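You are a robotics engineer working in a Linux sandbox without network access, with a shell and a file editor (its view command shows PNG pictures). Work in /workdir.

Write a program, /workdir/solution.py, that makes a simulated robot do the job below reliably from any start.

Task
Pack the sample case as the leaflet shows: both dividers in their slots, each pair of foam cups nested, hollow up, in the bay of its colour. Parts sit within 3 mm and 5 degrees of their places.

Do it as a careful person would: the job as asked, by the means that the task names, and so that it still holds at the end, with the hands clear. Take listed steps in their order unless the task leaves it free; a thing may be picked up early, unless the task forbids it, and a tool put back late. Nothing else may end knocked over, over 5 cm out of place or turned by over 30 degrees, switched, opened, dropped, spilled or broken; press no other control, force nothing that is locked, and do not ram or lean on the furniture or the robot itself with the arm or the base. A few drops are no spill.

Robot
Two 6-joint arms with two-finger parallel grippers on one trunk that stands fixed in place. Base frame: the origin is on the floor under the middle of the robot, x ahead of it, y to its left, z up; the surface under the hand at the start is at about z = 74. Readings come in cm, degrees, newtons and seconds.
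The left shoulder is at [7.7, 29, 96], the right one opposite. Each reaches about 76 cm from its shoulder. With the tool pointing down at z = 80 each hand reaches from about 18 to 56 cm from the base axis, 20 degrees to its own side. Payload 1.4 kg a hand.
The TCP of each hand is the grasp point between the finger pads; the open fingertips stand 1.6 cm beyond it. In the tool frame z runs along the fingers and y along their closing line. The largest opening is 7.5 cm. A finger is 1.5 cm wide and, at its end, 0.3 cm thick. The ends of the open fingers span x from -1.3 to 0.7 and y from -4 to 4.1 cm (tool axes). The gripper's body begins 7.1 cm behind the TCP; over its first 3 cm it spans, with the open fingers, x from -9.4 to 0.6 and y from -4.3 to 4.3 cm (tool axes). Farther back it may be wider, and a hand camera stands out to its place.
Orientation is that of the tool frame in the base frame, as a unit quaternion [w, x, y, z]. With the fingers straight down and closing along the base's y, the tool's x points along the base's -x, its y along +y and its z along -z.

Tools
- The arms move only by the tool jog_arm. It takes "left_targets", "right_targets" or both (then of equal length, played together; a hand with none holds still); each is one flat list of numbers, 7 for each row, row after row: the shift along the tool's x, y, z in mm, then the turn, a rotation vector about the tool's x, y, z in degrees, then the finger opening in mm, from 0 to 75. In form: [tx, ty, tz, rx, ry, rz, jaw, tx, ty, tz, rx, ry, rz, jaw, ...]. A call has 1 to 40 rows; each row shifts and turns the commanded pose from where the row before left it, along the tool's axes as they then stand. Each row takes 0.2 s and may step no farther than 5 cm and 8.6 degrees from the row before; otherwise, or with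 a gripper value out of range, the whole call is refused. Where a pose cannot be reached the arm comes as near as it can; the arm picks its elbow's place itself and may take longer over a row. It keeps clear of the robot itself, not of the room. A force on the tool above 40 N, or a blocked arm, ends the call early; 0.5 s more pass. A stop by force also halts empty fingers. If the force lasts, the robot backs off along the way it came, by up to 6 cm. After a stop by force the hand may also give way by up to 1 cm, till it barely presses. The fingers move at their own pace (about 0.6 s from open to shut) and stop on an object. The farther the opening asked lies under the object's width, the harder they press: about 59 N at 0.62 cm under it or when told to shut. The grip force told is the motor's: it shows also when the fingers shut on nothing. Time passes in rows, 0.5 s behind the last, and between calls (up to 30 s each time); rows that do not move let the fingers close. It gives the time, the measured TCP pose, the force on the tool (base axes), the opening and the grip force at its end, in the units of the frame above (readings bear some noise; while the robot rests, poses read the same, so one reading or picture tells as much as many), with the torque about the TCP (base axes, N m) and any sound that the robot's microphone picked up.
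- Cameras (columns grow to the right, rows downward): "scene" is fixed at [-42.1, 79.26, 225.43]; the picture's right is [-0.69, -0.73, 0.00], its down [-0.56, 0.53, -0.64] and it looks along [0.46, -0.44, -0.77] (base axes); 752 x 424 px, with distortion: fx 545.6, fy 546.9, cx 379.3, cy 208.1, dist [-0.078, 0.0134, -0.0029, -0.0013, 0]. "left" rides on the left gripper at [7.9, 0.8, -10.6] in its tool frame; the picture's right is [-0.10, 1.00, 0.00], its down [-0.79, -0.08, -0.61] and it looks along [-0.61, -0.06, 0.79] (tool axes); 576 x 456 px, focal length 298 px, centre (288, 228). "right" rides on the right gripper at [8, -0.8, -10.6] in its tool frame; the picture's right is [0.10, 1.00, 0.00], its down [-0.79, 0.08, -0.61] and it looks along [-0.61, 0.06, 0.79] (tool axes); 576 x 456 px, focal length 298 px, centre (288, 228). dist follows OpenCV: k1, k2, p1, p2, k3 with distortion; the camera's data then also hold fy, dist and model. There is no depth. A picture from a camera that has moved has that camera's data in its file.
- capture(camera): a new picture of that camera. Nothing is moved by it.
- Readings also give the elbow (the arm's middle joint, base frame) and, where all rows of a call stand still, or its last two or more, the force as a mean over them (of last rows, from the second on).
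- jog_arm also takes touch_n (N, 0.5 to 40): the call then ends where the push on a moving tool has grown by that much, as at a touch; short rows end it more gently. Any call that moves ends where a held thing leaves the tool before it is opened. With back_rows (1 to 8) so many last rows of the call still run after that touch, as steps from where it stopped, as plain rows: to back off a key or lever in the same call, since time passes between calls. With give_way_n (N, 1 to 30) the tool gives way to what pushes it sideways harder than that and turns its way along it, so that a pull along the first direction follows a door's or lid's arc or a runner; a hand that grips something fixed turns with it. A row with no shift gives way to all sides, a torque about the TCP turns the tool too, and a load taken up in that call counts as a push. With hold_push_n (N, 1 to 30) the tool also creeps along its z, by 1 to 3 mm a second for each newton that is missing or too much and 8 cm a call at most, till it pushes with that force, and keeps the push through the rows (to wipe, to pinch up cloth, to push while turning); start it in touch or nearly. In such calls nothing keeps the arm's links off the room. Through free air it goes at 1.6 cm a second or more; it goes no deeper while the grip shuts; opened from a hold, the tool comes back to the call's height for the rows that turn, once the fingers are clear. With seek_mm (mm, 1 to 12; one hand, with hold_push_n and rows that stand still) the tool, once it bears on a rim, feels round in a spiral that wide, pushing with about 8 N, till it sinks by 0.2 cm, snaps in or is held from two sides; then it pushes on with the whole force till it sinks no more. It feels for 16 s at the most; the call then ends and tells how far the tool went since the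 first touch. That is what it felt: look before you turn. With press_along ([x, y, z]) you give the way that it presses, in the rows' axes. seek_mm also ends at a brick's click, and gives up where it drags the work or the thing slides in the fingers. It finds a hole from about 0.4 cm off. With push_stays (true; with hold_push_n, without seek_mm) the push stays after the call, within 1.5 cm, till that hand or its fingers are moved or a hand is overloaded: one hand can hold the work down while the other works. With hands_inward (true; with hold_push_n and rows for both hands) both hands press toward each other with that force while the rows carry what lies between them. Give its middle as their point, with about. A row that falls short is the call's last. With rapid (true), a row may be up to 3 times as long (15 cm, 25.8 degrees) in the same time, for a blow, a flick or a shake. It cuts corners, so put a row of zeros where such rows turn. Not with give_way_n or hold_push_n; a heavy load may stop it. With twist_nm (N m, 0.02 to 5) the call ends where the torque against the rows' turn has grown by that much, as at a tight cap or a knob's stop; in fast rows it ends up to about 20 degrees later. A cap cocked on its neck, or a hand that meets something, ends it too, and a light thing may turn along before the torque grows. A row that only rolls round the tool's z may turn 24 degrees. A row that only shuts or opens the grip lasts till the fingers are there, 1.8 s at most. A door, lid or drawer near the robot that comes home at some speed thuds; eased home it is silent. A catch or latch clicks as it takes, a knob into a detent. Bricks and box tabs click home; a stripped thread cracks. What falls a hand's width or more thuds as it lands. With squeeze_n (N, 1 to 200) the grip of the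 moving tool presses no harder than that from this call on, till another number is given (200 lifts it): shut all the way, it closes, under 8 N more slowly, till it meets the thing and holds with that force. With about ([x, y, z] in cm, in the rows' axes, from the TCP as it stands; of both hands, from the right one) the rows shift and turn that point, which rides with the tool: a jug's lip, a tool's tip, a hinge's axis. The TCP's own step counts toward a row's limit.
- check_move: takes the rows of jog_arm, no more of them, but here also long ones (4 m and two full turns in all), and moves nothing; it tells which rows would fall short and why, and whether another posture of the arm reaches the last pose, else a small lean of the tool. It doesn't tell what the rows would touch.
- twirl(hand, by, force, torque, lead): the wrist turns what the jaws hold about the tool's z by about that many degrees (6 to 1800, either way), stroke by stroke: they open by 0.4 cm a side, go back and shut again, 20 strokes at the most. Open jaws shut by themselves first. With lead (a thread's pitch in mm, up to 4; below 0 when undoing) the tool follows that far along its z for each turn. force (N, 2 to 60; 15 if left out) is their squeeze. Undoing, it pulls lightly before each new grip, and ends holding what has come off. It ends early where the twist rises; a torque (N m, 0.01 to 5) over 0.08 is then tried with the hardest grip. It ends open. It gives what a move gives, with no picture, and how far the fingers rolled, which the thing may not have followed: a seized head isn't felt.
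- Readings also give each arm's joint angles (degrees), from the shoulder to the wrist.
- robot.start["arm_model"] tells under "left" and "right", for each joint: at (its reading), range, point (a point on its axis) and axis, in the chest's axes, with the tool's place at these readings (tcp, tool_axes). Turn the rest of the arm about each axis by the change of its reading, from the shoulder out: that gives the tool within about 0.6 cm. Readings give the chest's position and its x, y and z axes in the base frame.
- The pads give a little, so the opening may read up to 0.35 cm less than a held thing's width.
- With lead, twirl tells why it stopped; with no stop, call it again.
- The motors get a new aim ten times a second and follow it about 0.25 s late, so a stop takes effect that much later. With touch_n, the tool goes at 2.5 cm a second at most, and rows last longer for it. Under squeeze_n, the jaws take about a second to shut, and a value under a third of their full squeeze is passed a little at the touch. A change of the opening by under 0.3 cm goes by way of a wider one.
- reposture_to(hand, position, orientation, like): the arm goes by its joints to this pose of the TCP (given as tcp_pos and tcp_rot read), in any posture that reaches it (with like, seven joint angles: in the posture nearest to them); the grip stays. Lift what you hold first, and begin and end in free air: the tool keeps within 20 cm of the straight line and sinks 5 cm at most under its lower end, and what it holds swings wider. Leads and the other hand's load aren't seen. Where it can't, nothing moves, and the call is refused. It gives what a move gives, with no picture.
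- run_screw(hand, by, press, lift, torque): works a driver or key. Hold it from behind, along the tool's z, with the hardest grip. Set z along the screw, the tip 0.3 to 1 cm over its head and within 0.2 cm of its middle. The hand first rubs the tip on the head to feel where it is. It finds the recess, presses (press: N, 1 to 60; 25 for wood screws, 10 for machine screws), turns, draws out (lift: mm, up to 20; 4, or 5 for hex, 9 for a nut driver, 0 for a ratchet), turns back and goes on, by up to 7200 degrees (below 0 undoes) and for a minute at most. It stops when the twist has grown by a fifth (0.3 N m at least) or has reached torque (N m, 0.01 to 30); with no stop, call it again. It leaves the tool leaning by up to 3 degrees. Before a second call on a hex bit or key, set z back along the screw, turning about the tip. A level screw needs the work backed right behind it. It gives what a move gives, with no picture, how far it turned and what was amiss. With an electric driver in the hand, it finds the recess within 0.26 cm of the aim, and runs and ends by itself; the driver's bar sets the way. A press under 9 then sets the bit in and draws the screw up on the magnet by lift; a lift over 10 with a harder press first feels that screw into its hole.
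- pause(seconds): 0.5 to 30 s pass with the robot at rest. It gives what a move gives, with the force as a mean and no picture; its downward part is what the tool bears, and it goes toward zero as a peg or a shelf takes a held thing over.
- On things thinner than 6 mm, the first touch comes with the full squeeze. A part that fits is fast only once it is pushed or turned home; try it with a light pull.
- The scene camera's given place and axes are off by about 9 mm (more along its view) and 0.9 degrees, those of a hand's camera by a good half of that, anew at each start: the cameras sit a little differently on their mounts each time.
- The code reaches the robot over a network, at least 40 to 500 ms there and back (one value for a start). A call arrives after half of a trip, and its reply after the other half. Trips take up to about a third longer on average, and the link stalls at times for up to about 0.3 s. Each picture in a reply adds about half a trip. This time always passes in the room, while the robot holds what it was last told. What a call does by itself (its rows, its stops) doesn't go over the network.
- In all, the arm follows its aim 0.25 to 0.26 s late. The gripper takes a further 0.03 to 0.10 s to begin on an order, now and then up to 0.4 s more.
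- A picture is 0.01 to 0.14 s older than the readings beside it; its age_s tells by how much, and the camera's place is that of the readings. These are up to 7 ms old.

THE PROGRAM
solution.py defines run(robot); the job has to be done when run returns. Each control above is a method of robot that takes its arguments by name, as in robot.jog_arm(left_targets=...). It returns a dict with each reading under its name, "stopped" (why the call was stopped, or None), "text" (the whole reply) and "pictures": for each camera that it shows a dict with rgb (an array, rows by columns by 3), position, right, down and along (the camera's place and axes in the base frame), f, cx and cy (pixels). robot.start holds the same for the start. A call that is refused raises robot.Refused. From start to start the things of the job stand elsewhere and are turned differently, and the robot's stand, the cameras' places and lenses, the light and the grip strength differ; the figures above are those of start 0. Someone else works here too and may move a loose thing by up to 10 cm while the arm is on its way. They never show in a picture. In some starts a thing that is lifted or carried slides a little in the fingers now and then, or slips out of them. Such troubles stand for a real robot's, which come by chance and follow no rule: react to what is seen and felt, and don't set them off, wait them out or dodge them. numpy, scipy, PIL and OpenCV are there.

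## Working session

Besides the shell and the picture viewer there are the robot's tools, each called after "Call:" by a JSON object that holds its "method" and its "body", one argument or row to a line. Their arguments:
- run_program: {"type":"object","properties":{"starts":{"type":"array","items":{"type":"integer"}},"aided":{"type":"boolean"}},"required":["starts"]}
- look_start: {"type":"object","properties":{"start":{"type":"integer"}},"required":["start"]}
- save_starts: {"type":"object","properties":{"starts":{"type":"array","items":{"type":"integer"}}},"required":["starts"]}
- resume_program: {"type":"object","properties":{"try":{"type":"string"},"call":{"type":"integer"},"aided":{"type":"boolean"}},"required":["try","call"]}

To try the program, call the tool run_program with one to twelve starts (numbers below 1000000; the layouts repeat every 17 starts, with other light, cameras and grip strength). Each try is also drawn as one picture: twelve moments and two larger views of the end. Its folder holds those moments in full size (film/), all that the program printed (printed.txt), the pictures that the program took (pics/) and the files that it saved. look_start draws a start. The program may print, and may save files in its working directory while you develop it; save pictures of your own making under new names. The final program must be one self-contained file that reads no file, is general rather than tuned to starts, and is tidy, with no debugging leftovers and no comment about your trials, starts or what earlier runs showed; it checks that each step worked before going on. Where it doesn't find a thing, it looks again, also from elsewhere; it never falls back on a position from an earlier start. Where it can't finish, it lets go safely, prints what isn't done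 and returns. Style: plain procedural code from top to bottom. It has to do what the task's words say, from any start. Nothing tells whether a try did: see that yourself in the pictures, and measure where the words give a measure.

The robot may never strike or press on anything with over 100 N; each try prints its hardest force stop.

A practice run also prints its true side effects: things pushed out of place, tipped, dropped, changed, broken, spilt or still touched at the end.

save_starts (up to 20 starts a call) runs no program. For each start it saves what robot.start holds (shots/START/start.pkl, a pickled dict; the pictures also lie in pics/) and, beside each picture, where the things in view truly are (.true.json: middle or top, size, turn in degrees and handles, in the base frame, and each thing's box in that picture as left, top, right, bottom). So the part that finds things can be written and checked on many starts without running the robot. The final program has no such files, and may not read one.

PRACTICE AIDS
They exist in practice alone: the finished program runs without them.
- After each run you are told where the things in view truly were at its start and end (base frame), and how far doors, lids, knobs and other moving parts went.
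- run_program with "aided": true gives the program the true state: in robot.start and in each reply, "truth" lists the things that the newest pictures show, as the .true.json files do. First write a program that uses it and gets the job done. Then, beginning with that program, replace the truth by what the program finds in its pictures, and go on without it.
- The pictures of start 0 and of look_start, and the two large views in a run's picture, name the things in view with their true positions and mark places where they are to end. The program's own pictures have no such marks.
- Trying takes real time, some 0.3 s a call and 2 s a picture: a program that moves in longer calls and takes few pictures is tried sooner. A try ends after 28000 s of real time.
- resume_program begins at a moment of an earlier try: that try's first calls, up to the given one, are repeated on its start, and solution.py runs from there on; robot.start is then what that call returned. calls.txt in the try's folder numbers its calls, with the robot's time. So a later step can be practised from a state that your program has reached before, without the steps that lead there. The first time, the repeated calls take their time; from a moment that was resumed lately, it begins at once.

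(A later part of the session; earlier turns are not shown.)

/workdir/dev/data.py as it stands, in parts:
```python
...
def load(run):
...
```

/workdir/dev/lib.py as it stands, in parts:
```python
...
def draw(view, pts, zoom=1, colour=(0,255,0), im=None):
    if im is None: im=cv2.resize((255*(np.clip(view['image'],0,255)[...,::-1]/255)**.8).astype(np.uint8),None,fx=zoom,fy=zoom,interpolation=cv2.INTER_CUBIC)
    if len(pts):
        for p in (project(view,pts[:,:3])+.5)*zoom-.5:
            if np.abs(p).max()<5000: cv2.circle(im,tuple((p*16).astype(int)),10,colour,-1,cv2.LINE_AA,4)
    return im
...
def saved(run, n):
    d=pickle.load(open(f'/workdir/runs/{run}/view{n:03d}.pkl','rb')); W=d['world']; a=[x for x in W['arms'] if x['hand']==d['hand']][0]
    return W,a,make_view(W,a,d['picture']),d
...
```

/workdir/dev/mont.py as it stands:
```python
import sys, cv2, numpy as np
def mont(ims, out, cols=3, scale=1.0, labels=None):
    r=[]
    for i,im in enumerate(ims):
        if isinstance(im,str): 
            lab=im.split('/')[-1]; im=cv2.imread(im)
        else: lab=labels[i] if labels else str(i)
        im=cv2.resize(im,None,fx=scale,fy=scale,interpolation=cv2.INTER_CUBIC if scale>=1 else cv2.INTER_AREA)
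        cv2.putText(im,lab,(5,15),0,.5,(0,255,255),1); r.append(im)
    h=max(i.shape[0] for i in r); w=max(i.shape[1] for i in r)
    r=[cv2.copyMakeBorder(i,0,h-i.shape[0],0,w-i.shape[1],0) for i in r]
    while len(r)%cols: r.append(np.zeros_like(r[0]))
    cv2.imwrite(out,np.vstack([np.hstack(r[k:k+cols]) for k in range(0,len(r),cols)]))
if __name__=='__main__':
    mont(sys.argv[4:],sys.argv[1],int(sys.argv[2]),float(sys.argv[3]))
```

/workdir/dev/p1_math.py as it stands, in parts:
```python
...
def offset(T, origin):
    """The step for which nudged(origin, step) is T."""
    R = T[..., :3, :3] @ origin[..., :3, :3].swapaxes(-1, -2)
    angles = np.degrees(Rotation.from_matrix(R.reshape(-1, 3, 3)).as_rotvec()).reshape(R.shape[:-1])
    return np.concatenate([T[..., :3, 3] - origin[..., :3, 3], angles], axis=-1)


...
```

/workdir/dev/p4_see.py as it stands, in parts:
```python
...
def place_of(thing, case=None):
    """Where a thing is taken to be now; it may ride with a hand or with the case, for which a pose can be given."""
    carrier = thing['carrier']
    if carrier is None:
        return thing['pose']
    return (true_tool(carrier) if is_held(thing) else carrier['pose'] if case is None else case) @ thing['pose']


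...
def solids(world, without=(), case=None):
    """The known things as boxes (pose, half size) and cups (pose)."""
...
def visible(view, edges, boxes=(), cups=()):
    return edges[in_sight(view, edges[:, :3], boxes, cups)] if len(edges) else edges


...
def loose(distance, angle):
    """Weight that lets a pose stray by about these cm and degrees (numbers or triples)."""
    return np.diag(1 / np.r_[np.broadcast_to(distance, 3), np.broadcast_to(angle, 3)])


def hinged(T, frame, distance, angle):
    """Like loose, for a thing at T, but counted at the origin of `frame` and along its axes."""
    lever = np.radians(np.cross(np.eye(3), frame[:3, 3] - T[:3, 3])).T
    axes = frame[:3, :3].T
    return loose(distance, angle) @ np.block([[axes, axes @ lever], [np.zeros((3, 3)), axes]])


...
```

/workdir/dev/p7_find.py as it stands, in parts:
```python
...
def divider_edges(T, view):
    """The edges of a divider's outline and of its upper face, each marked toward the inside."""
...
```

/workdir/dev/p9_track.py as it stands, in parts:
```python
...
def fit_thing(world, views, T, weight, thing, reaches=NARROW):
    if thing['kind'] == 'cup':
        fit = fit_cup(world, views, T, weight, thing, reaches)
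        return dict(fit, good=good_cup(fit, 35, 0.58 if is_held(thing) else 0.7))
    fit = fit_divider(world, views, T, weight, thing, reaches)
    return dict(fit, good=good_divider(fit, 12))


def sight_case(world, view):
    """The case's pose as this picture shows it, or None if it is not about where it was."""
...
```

View /workdir/tmp/m.png

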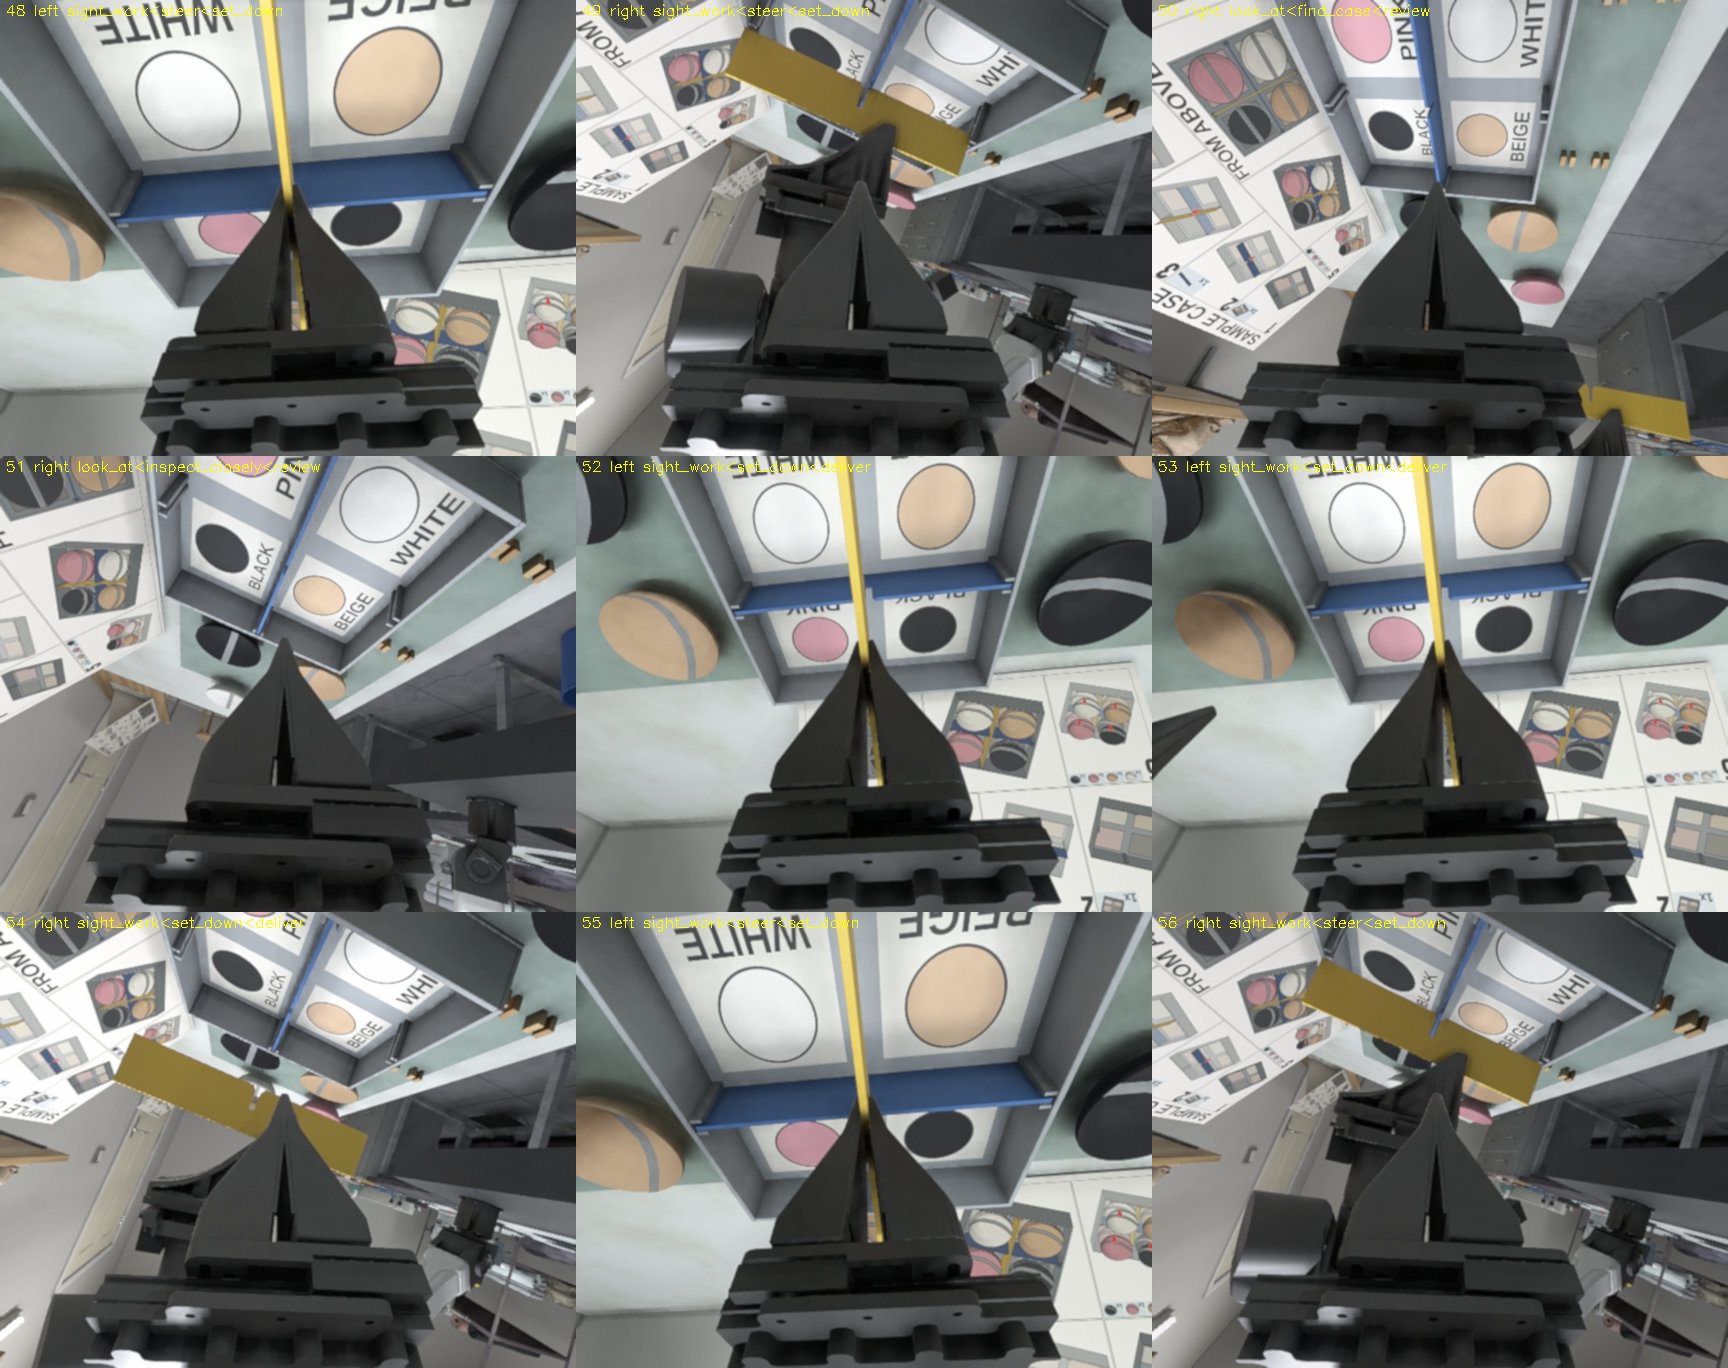

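```bash
cd /workdir/dev; cat > /tmp/a.py <<'EOF'
from lib import *
run=sys.argv[1]
for n in map(int,sys.argv[2:]):
    d=pickle.load(open(f'../runs/{run}/view{n:03d}.pkl','rb'))
    print(n,d['who'],[(t['centre'],t['yaw'],t['tilt']) for t in d['truth'] if t['name'] in('slotted divider','sample case')])
print(d['truth'][0])
EOF
PYTHONPATH=.:$PYTHONPATH python3 /tmp/a.py 021_start20 37 43 45 47 48 49 50 51 54 56 58 60 62 64 66 67 68 70; grep -h "INSPECT.*divider" ../runs/02[01]_*/log.txt | awk -F'[' '{print $3}' | tr -d ']' | python3 -c "
import sys,numpy as np
a=np.array([l.split() for l in sys.stdin if l.strip()],float); np.set_printoptions(precision=2,suppress=True); print(len(a)); print(np.percentile(a,[0,2,10,50,90,98,100],axis=0))"
```

```text
37 look_at<inspect_closely<next_step [([51.0, 10.5, 77.4], -90.0, 0), ([32.7, 10.5, 77.0], -90.0, 0), ([51.0, 10.5, 77.3], -90.0, 0)]
43 sight_work<set_down<deliver [([51.0, 10.5, 77.4], -90.0, 0), ([51.0, 10.3, 89.7], 0.0, 1), ([51.0, 10.5, 77.3], -90.0, 0)]
45 sight_work<steer<set_down [([51.0, 10.5, 77.4], -90.0, 0), ([51.0, 10.6, 82.3], 0.0, 0), ([51.0, 10.5, 77.3], -90.0, 0)]
47 sight_work<steer<set_down [([51.0, 10.5, 77.4], -90.0, 0), ([51.1, 10.5, 82.3], 0.0, 0), ([51.0, 10.5, 77.3], -90.0, 0)]
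48 sight_work<steer<set_down [([51.0, 10.5, 77.4], -90.0, 0), ([51.3, 10.5, 81.5], 0.0, 3), ([51.0, 10.5, 77.3], -90.0, 0)]
49 sight_work<steer<set_down [([51.0, 10.5, 77.4], -90.0, 0), ([51.3, 10.5, 81.5], 0.0, 3), ([51.0, 10.5, 77.3], -90.0, 0)]
50 look_at<find_case<review [([51.0, 10.5, 77.4], -90.0, 0), ([27.0, 47.2, 95.7], 24.0, 3), ([51.0, 10.5, 77.3], -90.0, 0)]
51 look_at<inspect_closely<review [([51.0, 10.5, 77.4], -90.0, 0), ([27.0, 47.2, 95.7], 24.0, 3), ([51.0, 10.5, 77.3], -90.0, 0)]
54 sight_work<set_down<deliver [([51.0, 10.5, 77.4], -90.0, 0), ([51.0, 10.3, 89.8], 0.0, 0), ([51.0, 10.5, 77.3], -90.0, 0)]
56 sight_work<steer<set_down [([51.0, 10.5, 77.4], -90.0, 0), ([51.1, 10.6, 82.2], 0.0, 0), ([51.0, 10.5, 77.3], -90.0, 0)]
58 sight_work<steer<set_down [([51.0, 10.5, 77.4], -90.0, 0), ([51.1, 10.6, 82.3], 0.0, 0), ([51.0, 10.5, 77.3], -90.0, 0)]
60 sight_work<steer<set_down [([51.0, 10.5, 77.4], -90.0, 0), ([51.0, 10.6, 82.2], 0.0, 0), ([51.0, 10.5, 77.3], -90.0, 0)]
62 sight_work<steer<set_down [([51.0, 10.5, 77.4], -90.0, 0), ([51.0, 10.5, 81.4], 0.0, 0), ([51.0, 10.5, 77.3], -90.0, 0)]
64 sight_work<steer<set_down [([51.0, 10.5, 77.4], -90.0, 0), ([51.1, 10.5, 79.3], 0.0, 1), ([51.0, 10.5, 77.3], -90.0, 0)]
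66 sight_work<steer<set_down [([51.0, 10.5, 77.4], -90.0, 0), ([51.1, 10.5, 77.4], 0.0, 1), ([51.0, 10.5, 77.3], -90.0, 0)]
67 sight_resting<grasp<pick_up [([51.0, 10.5, 77.4], -90.0, 0), ([51.1, 10.5, 77.4], 0.0, 0), ([51.0, 10.5, 77.3], -90.0, 0)]
68 sight_resting<grasp<pick_up [([51.0, 10.5, 77.4], -90.0, 0), ([51.1, 10.5, 77.4], 0.0, 0), ([51.0, 10.5, 77.3], -90.0, 0)]
70 look_at<inspect_closely<next_step [([26.4, 46.7, 94.5], 24.0, 28), ([26.4, 46.8, 94.4], 114.0, 28), ([51.0, 10.8, 77.3], -89.0, 0)]
{'name': 'slotted divider', 'centre': [26.4, 46.7, 94.5], 'size': [22.5, 0.3, 4.4], 'yaw': 24.0, 'tilt': 28, 'foot_top_z': [87.3, 101.7]}
164
[[-0.11 -0.1  -0.08 -1.3  -4.63 -0.9 ]
 [-0.07 -0.07 -0.05 -0.52 -1.06 -0.64]
 [-0.04 -0.04 -0.02 -0.21 -0.48 -0.31]
 [ 0.01  0.    0.01 -0.01  0.01 -0.05]
 [ 0.09  0.03  0.15  0.43  0.47  0.12]
 [ 0.12  0.07  0.22  2.02  1.15  0.3 ]
 [ 0.23  0.15  0.24  2.61  1.29  0.37]]
```

```bash
cd /workdir/dev; for s in 48 27 41 43 46; do echo "=== $s"; grep -B12 -A1 "TROUBLE" ../runs/021_start$s/log.txt | cut -c1-170; done; echo; grep -c "^move" ../runs/021_*/log.txt
```

```text
=== 48
   at 0 miss 0.04 [-0.01  0.01  0.03 -0.11 -0.06  0.13] tool [ 0.02  0.01  0.08  0.17 -0.07 -0.03]
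   release [-0.03  0.03  0.03 -0.11 -0.06  0.13] lift 0.18 gap 0.21 az [0.63 0.78]
[view 90] left release<set_down<deliver
   case [ 0.07  0.11 -0.01 -0.05 -0.02  0.15] 173 0.89 0.86 1
   measured white cup [(np.int64(78), np.float64(0.64))]
INSPECT white cup 0 True [0.13] [ 0.02 -0.08 -0.05  1.25 -0.49  0.97]
move black cup left 0.46 2.0
[view 91] left sight_resting<grasp<pick_up
   resting black [ 0.04 -0.29  0.17  0.4   0.3  -1.93] 125 0.9 True
[view 92] left sight_resting<grasp<pick_up
   resting black [-0.    0.16 -0.04 -0.05  0.09  0.29] 126 0.91 True
   at grip [-0.02  0.02  0.02 -0.14 -0.02 -0.16] 0.11
TROUBLE the fingers did not shut on the black cup as they should
[view 93] left look_at<find_case<review
=== 27
   at 0 miss 0.05 [-0.02 -0.04 -0.01 -0.22 -0.12 -0.11] tool [-0.04  0.01  0.04 -0.04 -0.12 -0.02]
   release [-0.02 -0.02 -0.03 -0.22 -0.12 -0.11] lift 0.34 gap 0.45 az [-0.77  0.64]
[view 128] left release<set_down<deliver
   case [ 0.09  0.   -0.07  0.31 -0.16  0.19] 192 0.71 0.66 6
   measured beige cup [(np.int64(113), np.float64(1.0))]
INSPECT beige cup 1 True [0.08 0.08 0.04] [-0.12  0.01 -0.1   0.47  1.09 -0.3 ]
move white cup left 0.0 2.0
[view 129] left sight_resting<grasp<pick_up
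   resting white [-0.24 -0.42  0.05 -0.32  0.47 -0.1 ] 142 0.92 True
[view 130] left sight_resting<grasp<pick_up
   resting white [ 0.02 -0.    0.03  0.08 -0.12 -0.06] 140 0.93 True
   at grip [-0.09 -0.02 -0.    0.16 -0.28 -0.05] 0.12
TROUBLE the fingers did not shut on the white cup as they should
[view 131] right look_at<find_case<review
=== 41
   at 0 miss 0.01 [ 0.01  0.    0.   -0.02 -0.03 -0.05] tool [-0.    0.01 -0.01  0.13  0.03  0.03]
   release [ 0.01  0.01 -0.   -0.02 -0.03 -0.05] lift 0.28 gap 0.36 az [-0.74  0.68]
[view 109] left release<set_down<deliver
   case [-0.01 -0.    0.02 -0.05  0.05 -0.01] 176 0.92 0.9 1
   measured black cup [(np.int64(107), np.float64(0.95))]
INSPECT black cup 1 True [0.04 0.07 0.06] [ 0.08  0.03 -0.09  0.19 -0.18 -0.01]
move pink cup left 2.31 2.0
[view 110] left sight_resting<grasp<pick_up
   resting pink [-0.24  0.08  0.08  0.15  0.26  0.18] 151 0.96 True
[view 111] left sight_resting<grasp<pick_up
   resting pink [-0.01  0.01 -0.02 -0.05 -0.07  0.07] 144 0.93 True
   at grip [-0.08  0.07 -0.02  0.36  0.15 -0.28] 0.0
TROUBLE the fingers did not shut on the pink cup as they should
[view 112] left look_at<find_case<review
--
   fallen [34.82 11.43 -0.08] [0.19, 0.18, 0.18, 0.18, 0.17, 0.17] [(47, 0.43, 0.178, 48), (72, 0.55, 0.214, 29), (46, 0.36, 0.141, 25), (56, 0.38, 0.163, 14), (52, 0.5, 
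   fallen [34.79 -0.15 -0.09] [0.15, 0.11, 0.1, 0.1, 0.1, 0.09] [(18, 0.37, 0.031, 64), (35, 0.38, 0.077, 26), (28, 0.67, 0.094, 20), (29, 0.76, 0.084, 34), (24, 0.71, 0.
   noticed beige 0.36 [29.39 25.88 -0.13] 0.01
[view 114] left look_at<survey<next_step
   fallen [46.4  11.39 -0.07] [0.15, 0.14, 0.13, 0.13, 0.13, 0.13] [(68, 0.76, 0.225, 3), (37, 0.32, 0.104, 52), (37, 0.39, 0.128, 61), (25, 0.24, 0.124, 51), (32, 0.33, 
   fallen [46.37 -0.19 -0.08] [0.12, 0.12, 0.11, 0.11, 0.1, 0.1] [(55, 0.58, 0.231, 17), (20, 0.34, 0.0, 22), (41, 0.6, 0.125, 10), (49, 0.86, 0.182, 4), (25, 0.33, 0.129
   fallen [34.82 11.43 -0.08] [0.15, 0.13, 0.13, 0.13, 0.12, 0.12] [(62, 0.58, 0.254, 12), (48, 0.69, 0.233, 31), (62, 0.57, 0.254, 12), (37, 0.32, 0.151, 12), (46, 0.6, 
   noticed beige 0.09 [29.37 25.84 -0.13] 0.02
   noticed pink 5 [22.04 50.24 -0.2 ] 13.86
move pink cup left 0.0 2.0
[view 115] left sight_resting<grasp<pick_up
   resting pink [ 0.32 -0.86  0.   -9.35 -3.78  1.71] 143 0.91 True
TROUBLE the pink cup has shifted
[view 116] left look_at<find_case<review
=== 43
   held pink [-0.06  0.11 -0.05  0.24 -1.12  6.33] 111 0.89 True 1 width 0.21
   deliver [inf 0.4]
[view 120] right sight_work<set_down<deliver
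   case [-0.1  -0.04  0.1  -0.02  0.18  0.13] 239 0.97 0.92 1
   held pink [-0.01  0.1  -0.1   0.07 -0.01  0.03] 116 0.94 True 1 width 0.21
[view 121] right sight_work<steer<set_down
   case [ 0.08 -0.07 -0.02  0.05  0.01 -0.11] 229 0.95 0.87 1
   held pink [-0.01 -0.02 -0.02  0.06  0.05 -0.01] 116 0.94 True 1 width 0.21
   at 4.47 miss 0.14 [-0.04  0.12  0.02 -0.02 -0.    0.11] tool [ 0.04  0.03 -0.01  0.02  0.09  0.01]
[view 122] right sight_work<steer<lower_cup
   case [ 0.02 -0.09 -0.03 -0.04 -0.12 -0.11] 208 0.89 0.81 1
   held pink [-0.02  0.06  0.45  2.93  0.05  0.35] 108 0.98 True 1 width 0.0
TROUBLE the pink cup is not in the fingers
[view 123] left look_at<find_case<review
=== 46
move black cup left 0.0 2.0
[view 96] left sight_resting<grasp<pick_up
   resting black [-0.02 -0.16  0.03  0.06  0.01  0.  ] 142 0.93 True
[view 97] left sight_resting<grasp<pick_up
   resting black [-0.07 -0.15 -0.08  0.05  0.13 -0.11] 135 0.91 True
   at grip [ 0.    0.11 -0.09  0.19  0.07  0.33] 0.22
[view 98] left pick_up<take<next_step
   held black [ 0.   -0.01  0.01 -0.23 -0.41  2.37] 114 0.93 True 1 width 0.22
   deliver [0.33  inf]
[view 99] left sight_work<set_down<deliver
   case [ 0.06 -0.05 -0.1  -0.01 -0.03 -0.04] 160 0.98 0.92 1
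   held black [-0.04  0.12  0.24  4.11 -0.21 -0.22] 116 0.92 True 1 width 0.03
TROUBLE the black cup is not in the fingers
[view 100] left look_at<find_case<review

../runs/021_start20/log.txt:3
../runs/021_start21/log.txt:10
../runs/021_start27/log.txt:11
../runs/021_start39/log.txt:10
../runs/021_start40/log.txt:12
../runs/021_start41/log.txt:12
../runs/021_start43/log.txt:12
../runs/021_start45/log.txt:10
../runs/021_start46/log.txt:13
../runs/021_start48/log.txt:11
../runs/021_start50/log.txt:10
../runs/021_start56/log.txt:13
```

```bash
cd /workdir/dev; grep -n -A48 "move yellow" ../runs/021_start56/log.txt | cut -c1-170 | head -90; echo; grep "^move\|INSPECT.*False\|unseen\|TROUBLE" ../runs/021_start40/log.txt
```

```text
101:move yellow divider left 4.3 1.5
102-[view 34] left sight_resting<grasp<pick_up
103-   resting yellow [ 0.25 -0.    0.    0.01 -0.06  0.22] 55 0.95 True
104-[view 35] left sight_resting<grasp<pick_up
105-   resting yellow [-0.08 -0.01 -0.01  0.    0.08 -0.08] 53 0.88 True
106-TROUBLE the fingers do not get to the yellow divider
107-[view 36] left look_at<find_case<review
108-   case [-0.01  0.01 -0.05  0.19 -0.02  0.05] 523 0.97 0.93 1
109-   measured blue divider [(np.int64(86), np.float64(0.96))]
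110-INSPECT blue divider 0 True [ 0.01 -0.02] [ 0.02  0.01 -0.01  0.13 -0.    0.3 ]
111-   noticed black 0.3 [40.44 25.46  0.13] 0.01
112-   noticed beige 0.31 [ 41.18 -17.66  -0.06] 0.0
113-   noticed white 0.22 [47.89 38.98  0.05] 0.01
114:move yellow divider left 5.01 1.5
115-[view 37] left sight_resting<grasp<pick_up
116-   resting yellow [-0.08 -0.24 -0.02 -0.01  0.29 -0.25] 52 0.53 False
117-TROUBLE the yellow divider is not where it was
118-[view 38] left look_at<find_case<review
119-   case [ 0.    0.   -0.03  0.05  0.08  0.02] 515 0.97 0.91 1
120-   measured blue divider [(np.int64(44), np.float64(0.49))]
121-INSPECT unseen blue divider
122-[view 39] left look_at<inspect_closely<review
123-   case [-0.01 -0.04  0.02 -0.26 -0.11 -0.06] 533 0.98 0.95 1
124-   measured blue divider [(np.int64(64), np.float64(0.84))]
125-INSPECT blue divider 0 True [0.23 0.21] [-0.03  0.   -0.    2.04  0.81 -0.52]
126-   noticed black 0.04 [40.43 25.46  0.1 ] 0.0
127-   noticed beige 0.06 [ 41.18 -17.64  -0.1 ] 0.01
128-   noticed white 0.09 [47.91 39.01 -0.01] 0.01
129-[view 40] left look_at<survey<next_step
130-   noticed black 0.09 [ 26.33 -14.44   0.14] 0.02
131-   noticed yellow [19.42  5.57  2.29] 89.77 0.01
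132:move yellow divider left 5.09 1.5
133-[view 41] left sight_resting<grasp<pick_up
134-   resting yellow [-0.06  0.13  0.    0.03 -0.3   0.13] 79 0.69 False
135-TROUBLE the yellow divider is not where it was
136-[view 42] left look_at<find_case<review
137-   case [ 0.01  0.07 -0.02  0.28  0.09  0.06] 515 0.96 0.92 1
138-   measured blue divider [(np.int64(69), np.float64(0.78))]
139-INSPECT blue divider 0 True [ 0.01 -0.01] [ 0.13  0.03 -0.01 -0.45 -2.97  0.15]
140-   noticed black 0.03 [40.42 25.48  0.12] 0.0
141-   noticed beige 0.13 [ 41.16 -17.59  -0.08] 0.01
142-   noticed white 0.06 [47.9  39.03  0.01] 0.01
143-[view 43] left look_at<survey<next_step
144-   noticed beige 0.4 [26.26 25.7   0.08] 0.02
145-   noticed beige 0.43 [ 40.85 -17.68  -0.33] 0.02
146-   noticed black 0.39 [ 26.08 -14.38  -0.17] 0.03
147-   noticed yellow [19.17  5.7   2.28] 89.76 0.0
148:move yellow divider right 5.97 1.5
149-[view 44] right sight_resting<grasp<pick_up
150-   resting yellow [ 0.22 -0.24 -0.05 -0.1  -0.04 -0.04] 58 0.76 True
151-[view 45] right sight_resting<grasp<pick_up
152-   resting yellow [-0.08 -0.02  0.   -0.05 -0.05  0.16] 64 0.81 True
153-   at grip [ 0.21  0.1  -0.02 -0.   -0.53 -0.06] 0.36
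154-   eased [-0.14  0.05  0.01 -0.    0.24  0.11] 0.27
155-[view 46] right pick_up<take<next_step
156-   held yellow [ 0.02 -0.13  0.   -0.   -0.01  0.37] 28 0.97 True 1 width 0.28
157-   deliver [0.17  inf]
158-[view 47] right sight_work<set_down<deliver
159-   case [ 0.08 -0.16  0.01 -0.26 -0.07 -0.43] 514 0.95 0.9 1
160-   held yellow [ 0.02 -0.14  0.   -0.   -0.01  0.16] 27 1.0 True 1 width 0.28
161-[view 48] right sight_work<set_down<deliver
162-   case [-0.01  0.01  0.01  0.   -0.01  0.01] 519 0.96 0.9 1
163-[view 49] left sight_work<set_down<deliver
164-   case [-0.16  0.07  0.02 -0.02  0.22  0.21] 624 0.93 0.88 1
165-   held yellow [-0.04  0.08  0.02 -3.07 -0.2   0.31] 111 0.83 True 1 width 0.28
166-[view 50] right sight_work<steer<set_down
167-   case [-0.14  0.17  0.08  0.14 -0.03  0.25] 458 0.94 0.87 1
168-[view 51] left sight_work<steer<set_down
169-   case [-0.03 -0.1  -0.04 -0.1   0.2  -0.07] 436 0.94 0.89 1
170-   held yellow [ 0.02 -0.01  0.18  1.84 -0.01 -0.37] 107 0.72 True 10 width 0.28
171-   at 4.85 miss 0.42 [ 0.18 -0.21 -0.33 -2.27 -0.02 -0.12] tool [ 0.03  0.02 -0.09 -0.26 -0.04  0.08]
172-[view 52] right sight_work<steer<set_down
173-   case [ 0.16 -0.15 -0.05 -0.01  0.08 -0.22] 462 0.92 0.89 1
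174-[view 53] left sight_work<steer<set_down
175-   case [-0.19  0.05  0.01 -0.09  0.12  0.15] 432 0.93 0.89 1
176-   held yellow [-0.02  0.02 -0.03  0.15  0.03 -0.13] 108 0.73 True 10 width 0.28
177-   at 4.85 miss 0.28 [-0.05  0.2   0.09 -0.05 -0.09  0.35] tool [ 0.1   0.02  0.    0.11 -0.05  0.04]
178-[view 54] right sight_work<steer<set_down
179-   case [-0.09  0.1   0.05  0.02 -0.04  0.08] 456 0.92 0.88 1
180-[view 55] left sight_work<steer<set_down
181-   case [-0.11 -0.04 -0.05 -0.11  0.17  0.08] 430 0.93 0.89 1
182-   held yellow [ 0.02 -0.   -0.03 -0.12 -0.25 -0.09] 106 0.72 True 10 width 0.28
183-   at 4.85 miss 0.1 [ 0.02 -0.09  0.03  0.07 -0.07  0.04] tool [-0.05  0.01  0.06 -0.01  0.14  0.01]
184-[view 56] right sight_work<steer<set_down
185-   case [-0.05  0.   -0.1  -0.04  0.07  0.08] 453 0.92 0.87 1
186-[view 57] left sight_work<steer<set_down
187-   case [-0.05 -0.05  0.06 -0.05  0.1  -0.  ] 432 0.94 0.89 1
188-   held yellow [ 0.01  0.    0.04 -0.04  0.1  -0.02] 106 0.72 True 10 width 0.28
189-   at 4.85 miss 0.09 [ 0.05 -0.01  0.06 -0.06  0.09 -0.26] tool [ 0.02  0.01  0.01 -0.13  0.06 -0.22]
190-[view 58] right sight_work<steer<set_down

move blue divider left 0.06 1.5
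INSPECT blue divider 0 False [0.24 0.2 ] [ 0.01  0.   -0.02  2.04  0.9  -0.9 ]
move blue divider left 0.25 1.5
move yellow divider right 0.25 1.5
move black cup right 0.63 2.0
move pink cup right 0.63 2.0
move beige cup right 0.63 2.0
move white cup left 1.0 2.0
move black cup left 0.0 2.0
move pink cup left 0.0 2.0
INSPECT pink cup 1 False [0.24 0.23 0.11] [-0.28  0.06  0.05  0.54  1.72  3.84]
INSPECT pink cup 1 False [0.24 0.23 0.14] [-0.28 -0.01  0.08  0.46  1.55  3.6 ]
move pink cup left 0.24 0.85
move beige cup left 0.0 2.0
move white cup right 0.46 2.0
```

```bash
cd /workdir/dev; cat > t77.py <<'EOF'
from lib import *
import lib; lib.log=lambda *a:None
ims=[]
for spec in sys.argv[1:]:
    run,n,name=spec.split(':'); W,a,v,d=saved(run,int(n)); th=[t for t in W['things'] if t['name']==name][0]
    if th['carrier'] is W['case']:
        c=sight_case(W,v); W['case']['pose']=c
    T=place_of(th); f=fit_thing(W,[v],T,loose(.4,3) if th['carrier'] else hinged(T,T,[.3,.4,.1],[.3,.3,1]),th)
    print(spec,f['count'],f['share'],offset(f['pose'],T),[(t['centre'],t['yaw'],t['tilt']) for t in d['truth'] if t['name']=='slotted divider'])
    im=draw(v,visible(v,divider_edges(f['pose'],v),*solids(W,[th])),2)
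    ims.append(im[:620])
while len(ims)%2: ims.append(ims[0]*0)
cv2.imwrite('../tmp/m.png',np.vstack([np.hstack(ims[i:i+2]) for i in range(0,len(ims),2)]))
EOF
grep -n -B3 "INSPECT blue divider 0 False" ../runs/021_start40/log.txt; python3 t77.py 021_start56:35:yellow 021_start56:37:yellow 021_start56:41:yellow 021_start56:38:blue 021_start56:39:blue 021_start20:51:blue
```

```text
114-[view 39] left look_at<inspect_closely<next_step
115-   case [ 0.21 -0.02  0.17 -0.29 -0.01  0.17] 519 0.98 0.95 1
116-   measured blue divider [(np.int64(65), np.float64(0.81))]
117:INSPECT blue divider 0 False [0.24 0.2 ] [ 0.01  0.   -0.02  2.04  0.9  -0.9 ]
021_start56:35:yellow 53 0.8688524590163934 [-0.08 -0.02 -0.01  0.    0.08 -0.08] [([36.0, 5.5, 77.4], -90.0, 0), ([17.7, 5.5, 77.0], -90.0, 0)]
021_start56:37:yellow 52 0.5252525252525253 [-0.08 -0.24 -0.02 -0.01  0.29 -0.25] [([36.0, 5.5, 77.4], -90.0, 0), ([17.8, 5.5, 77.0], -90.0, 4)]
021_start56:41:yellow 79 0.6869565217391305 [-0.06  0.13  0.    0.03 -0.3   0.13] [([36.0, 5.5, 77.4], -90.0, 0), ([17.8, 5.5, 77.0], -90.0, 4)]
021_start56:38:blue 44 0.4888888888888889 [ 0.09  0.1  -0.04 -2.22 -1.75 -0.42] [([36.0, 5.5, 77.4], -90.0, 0), ([17.8, 5.5, 77.0], -90.0, 4)]
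021_start56:39:blue 64 0.8421052631578947 [-0.03  0.   -0.    2.04  0.81 -0.52] [([36.0, 5.5, 77.4], -90.0, 0), ([17.8, 5.5, 77.0], -90.0, 4)]
021_start20:51:blue 80 0.975609756097561 [-0.01  0.    0.06  0.01  0.11  0.7 ] [([51.0, 10.5, 77.4], -90.0, 0), ([27.0, 47.2, 95.7], 24.0, 3)]
```

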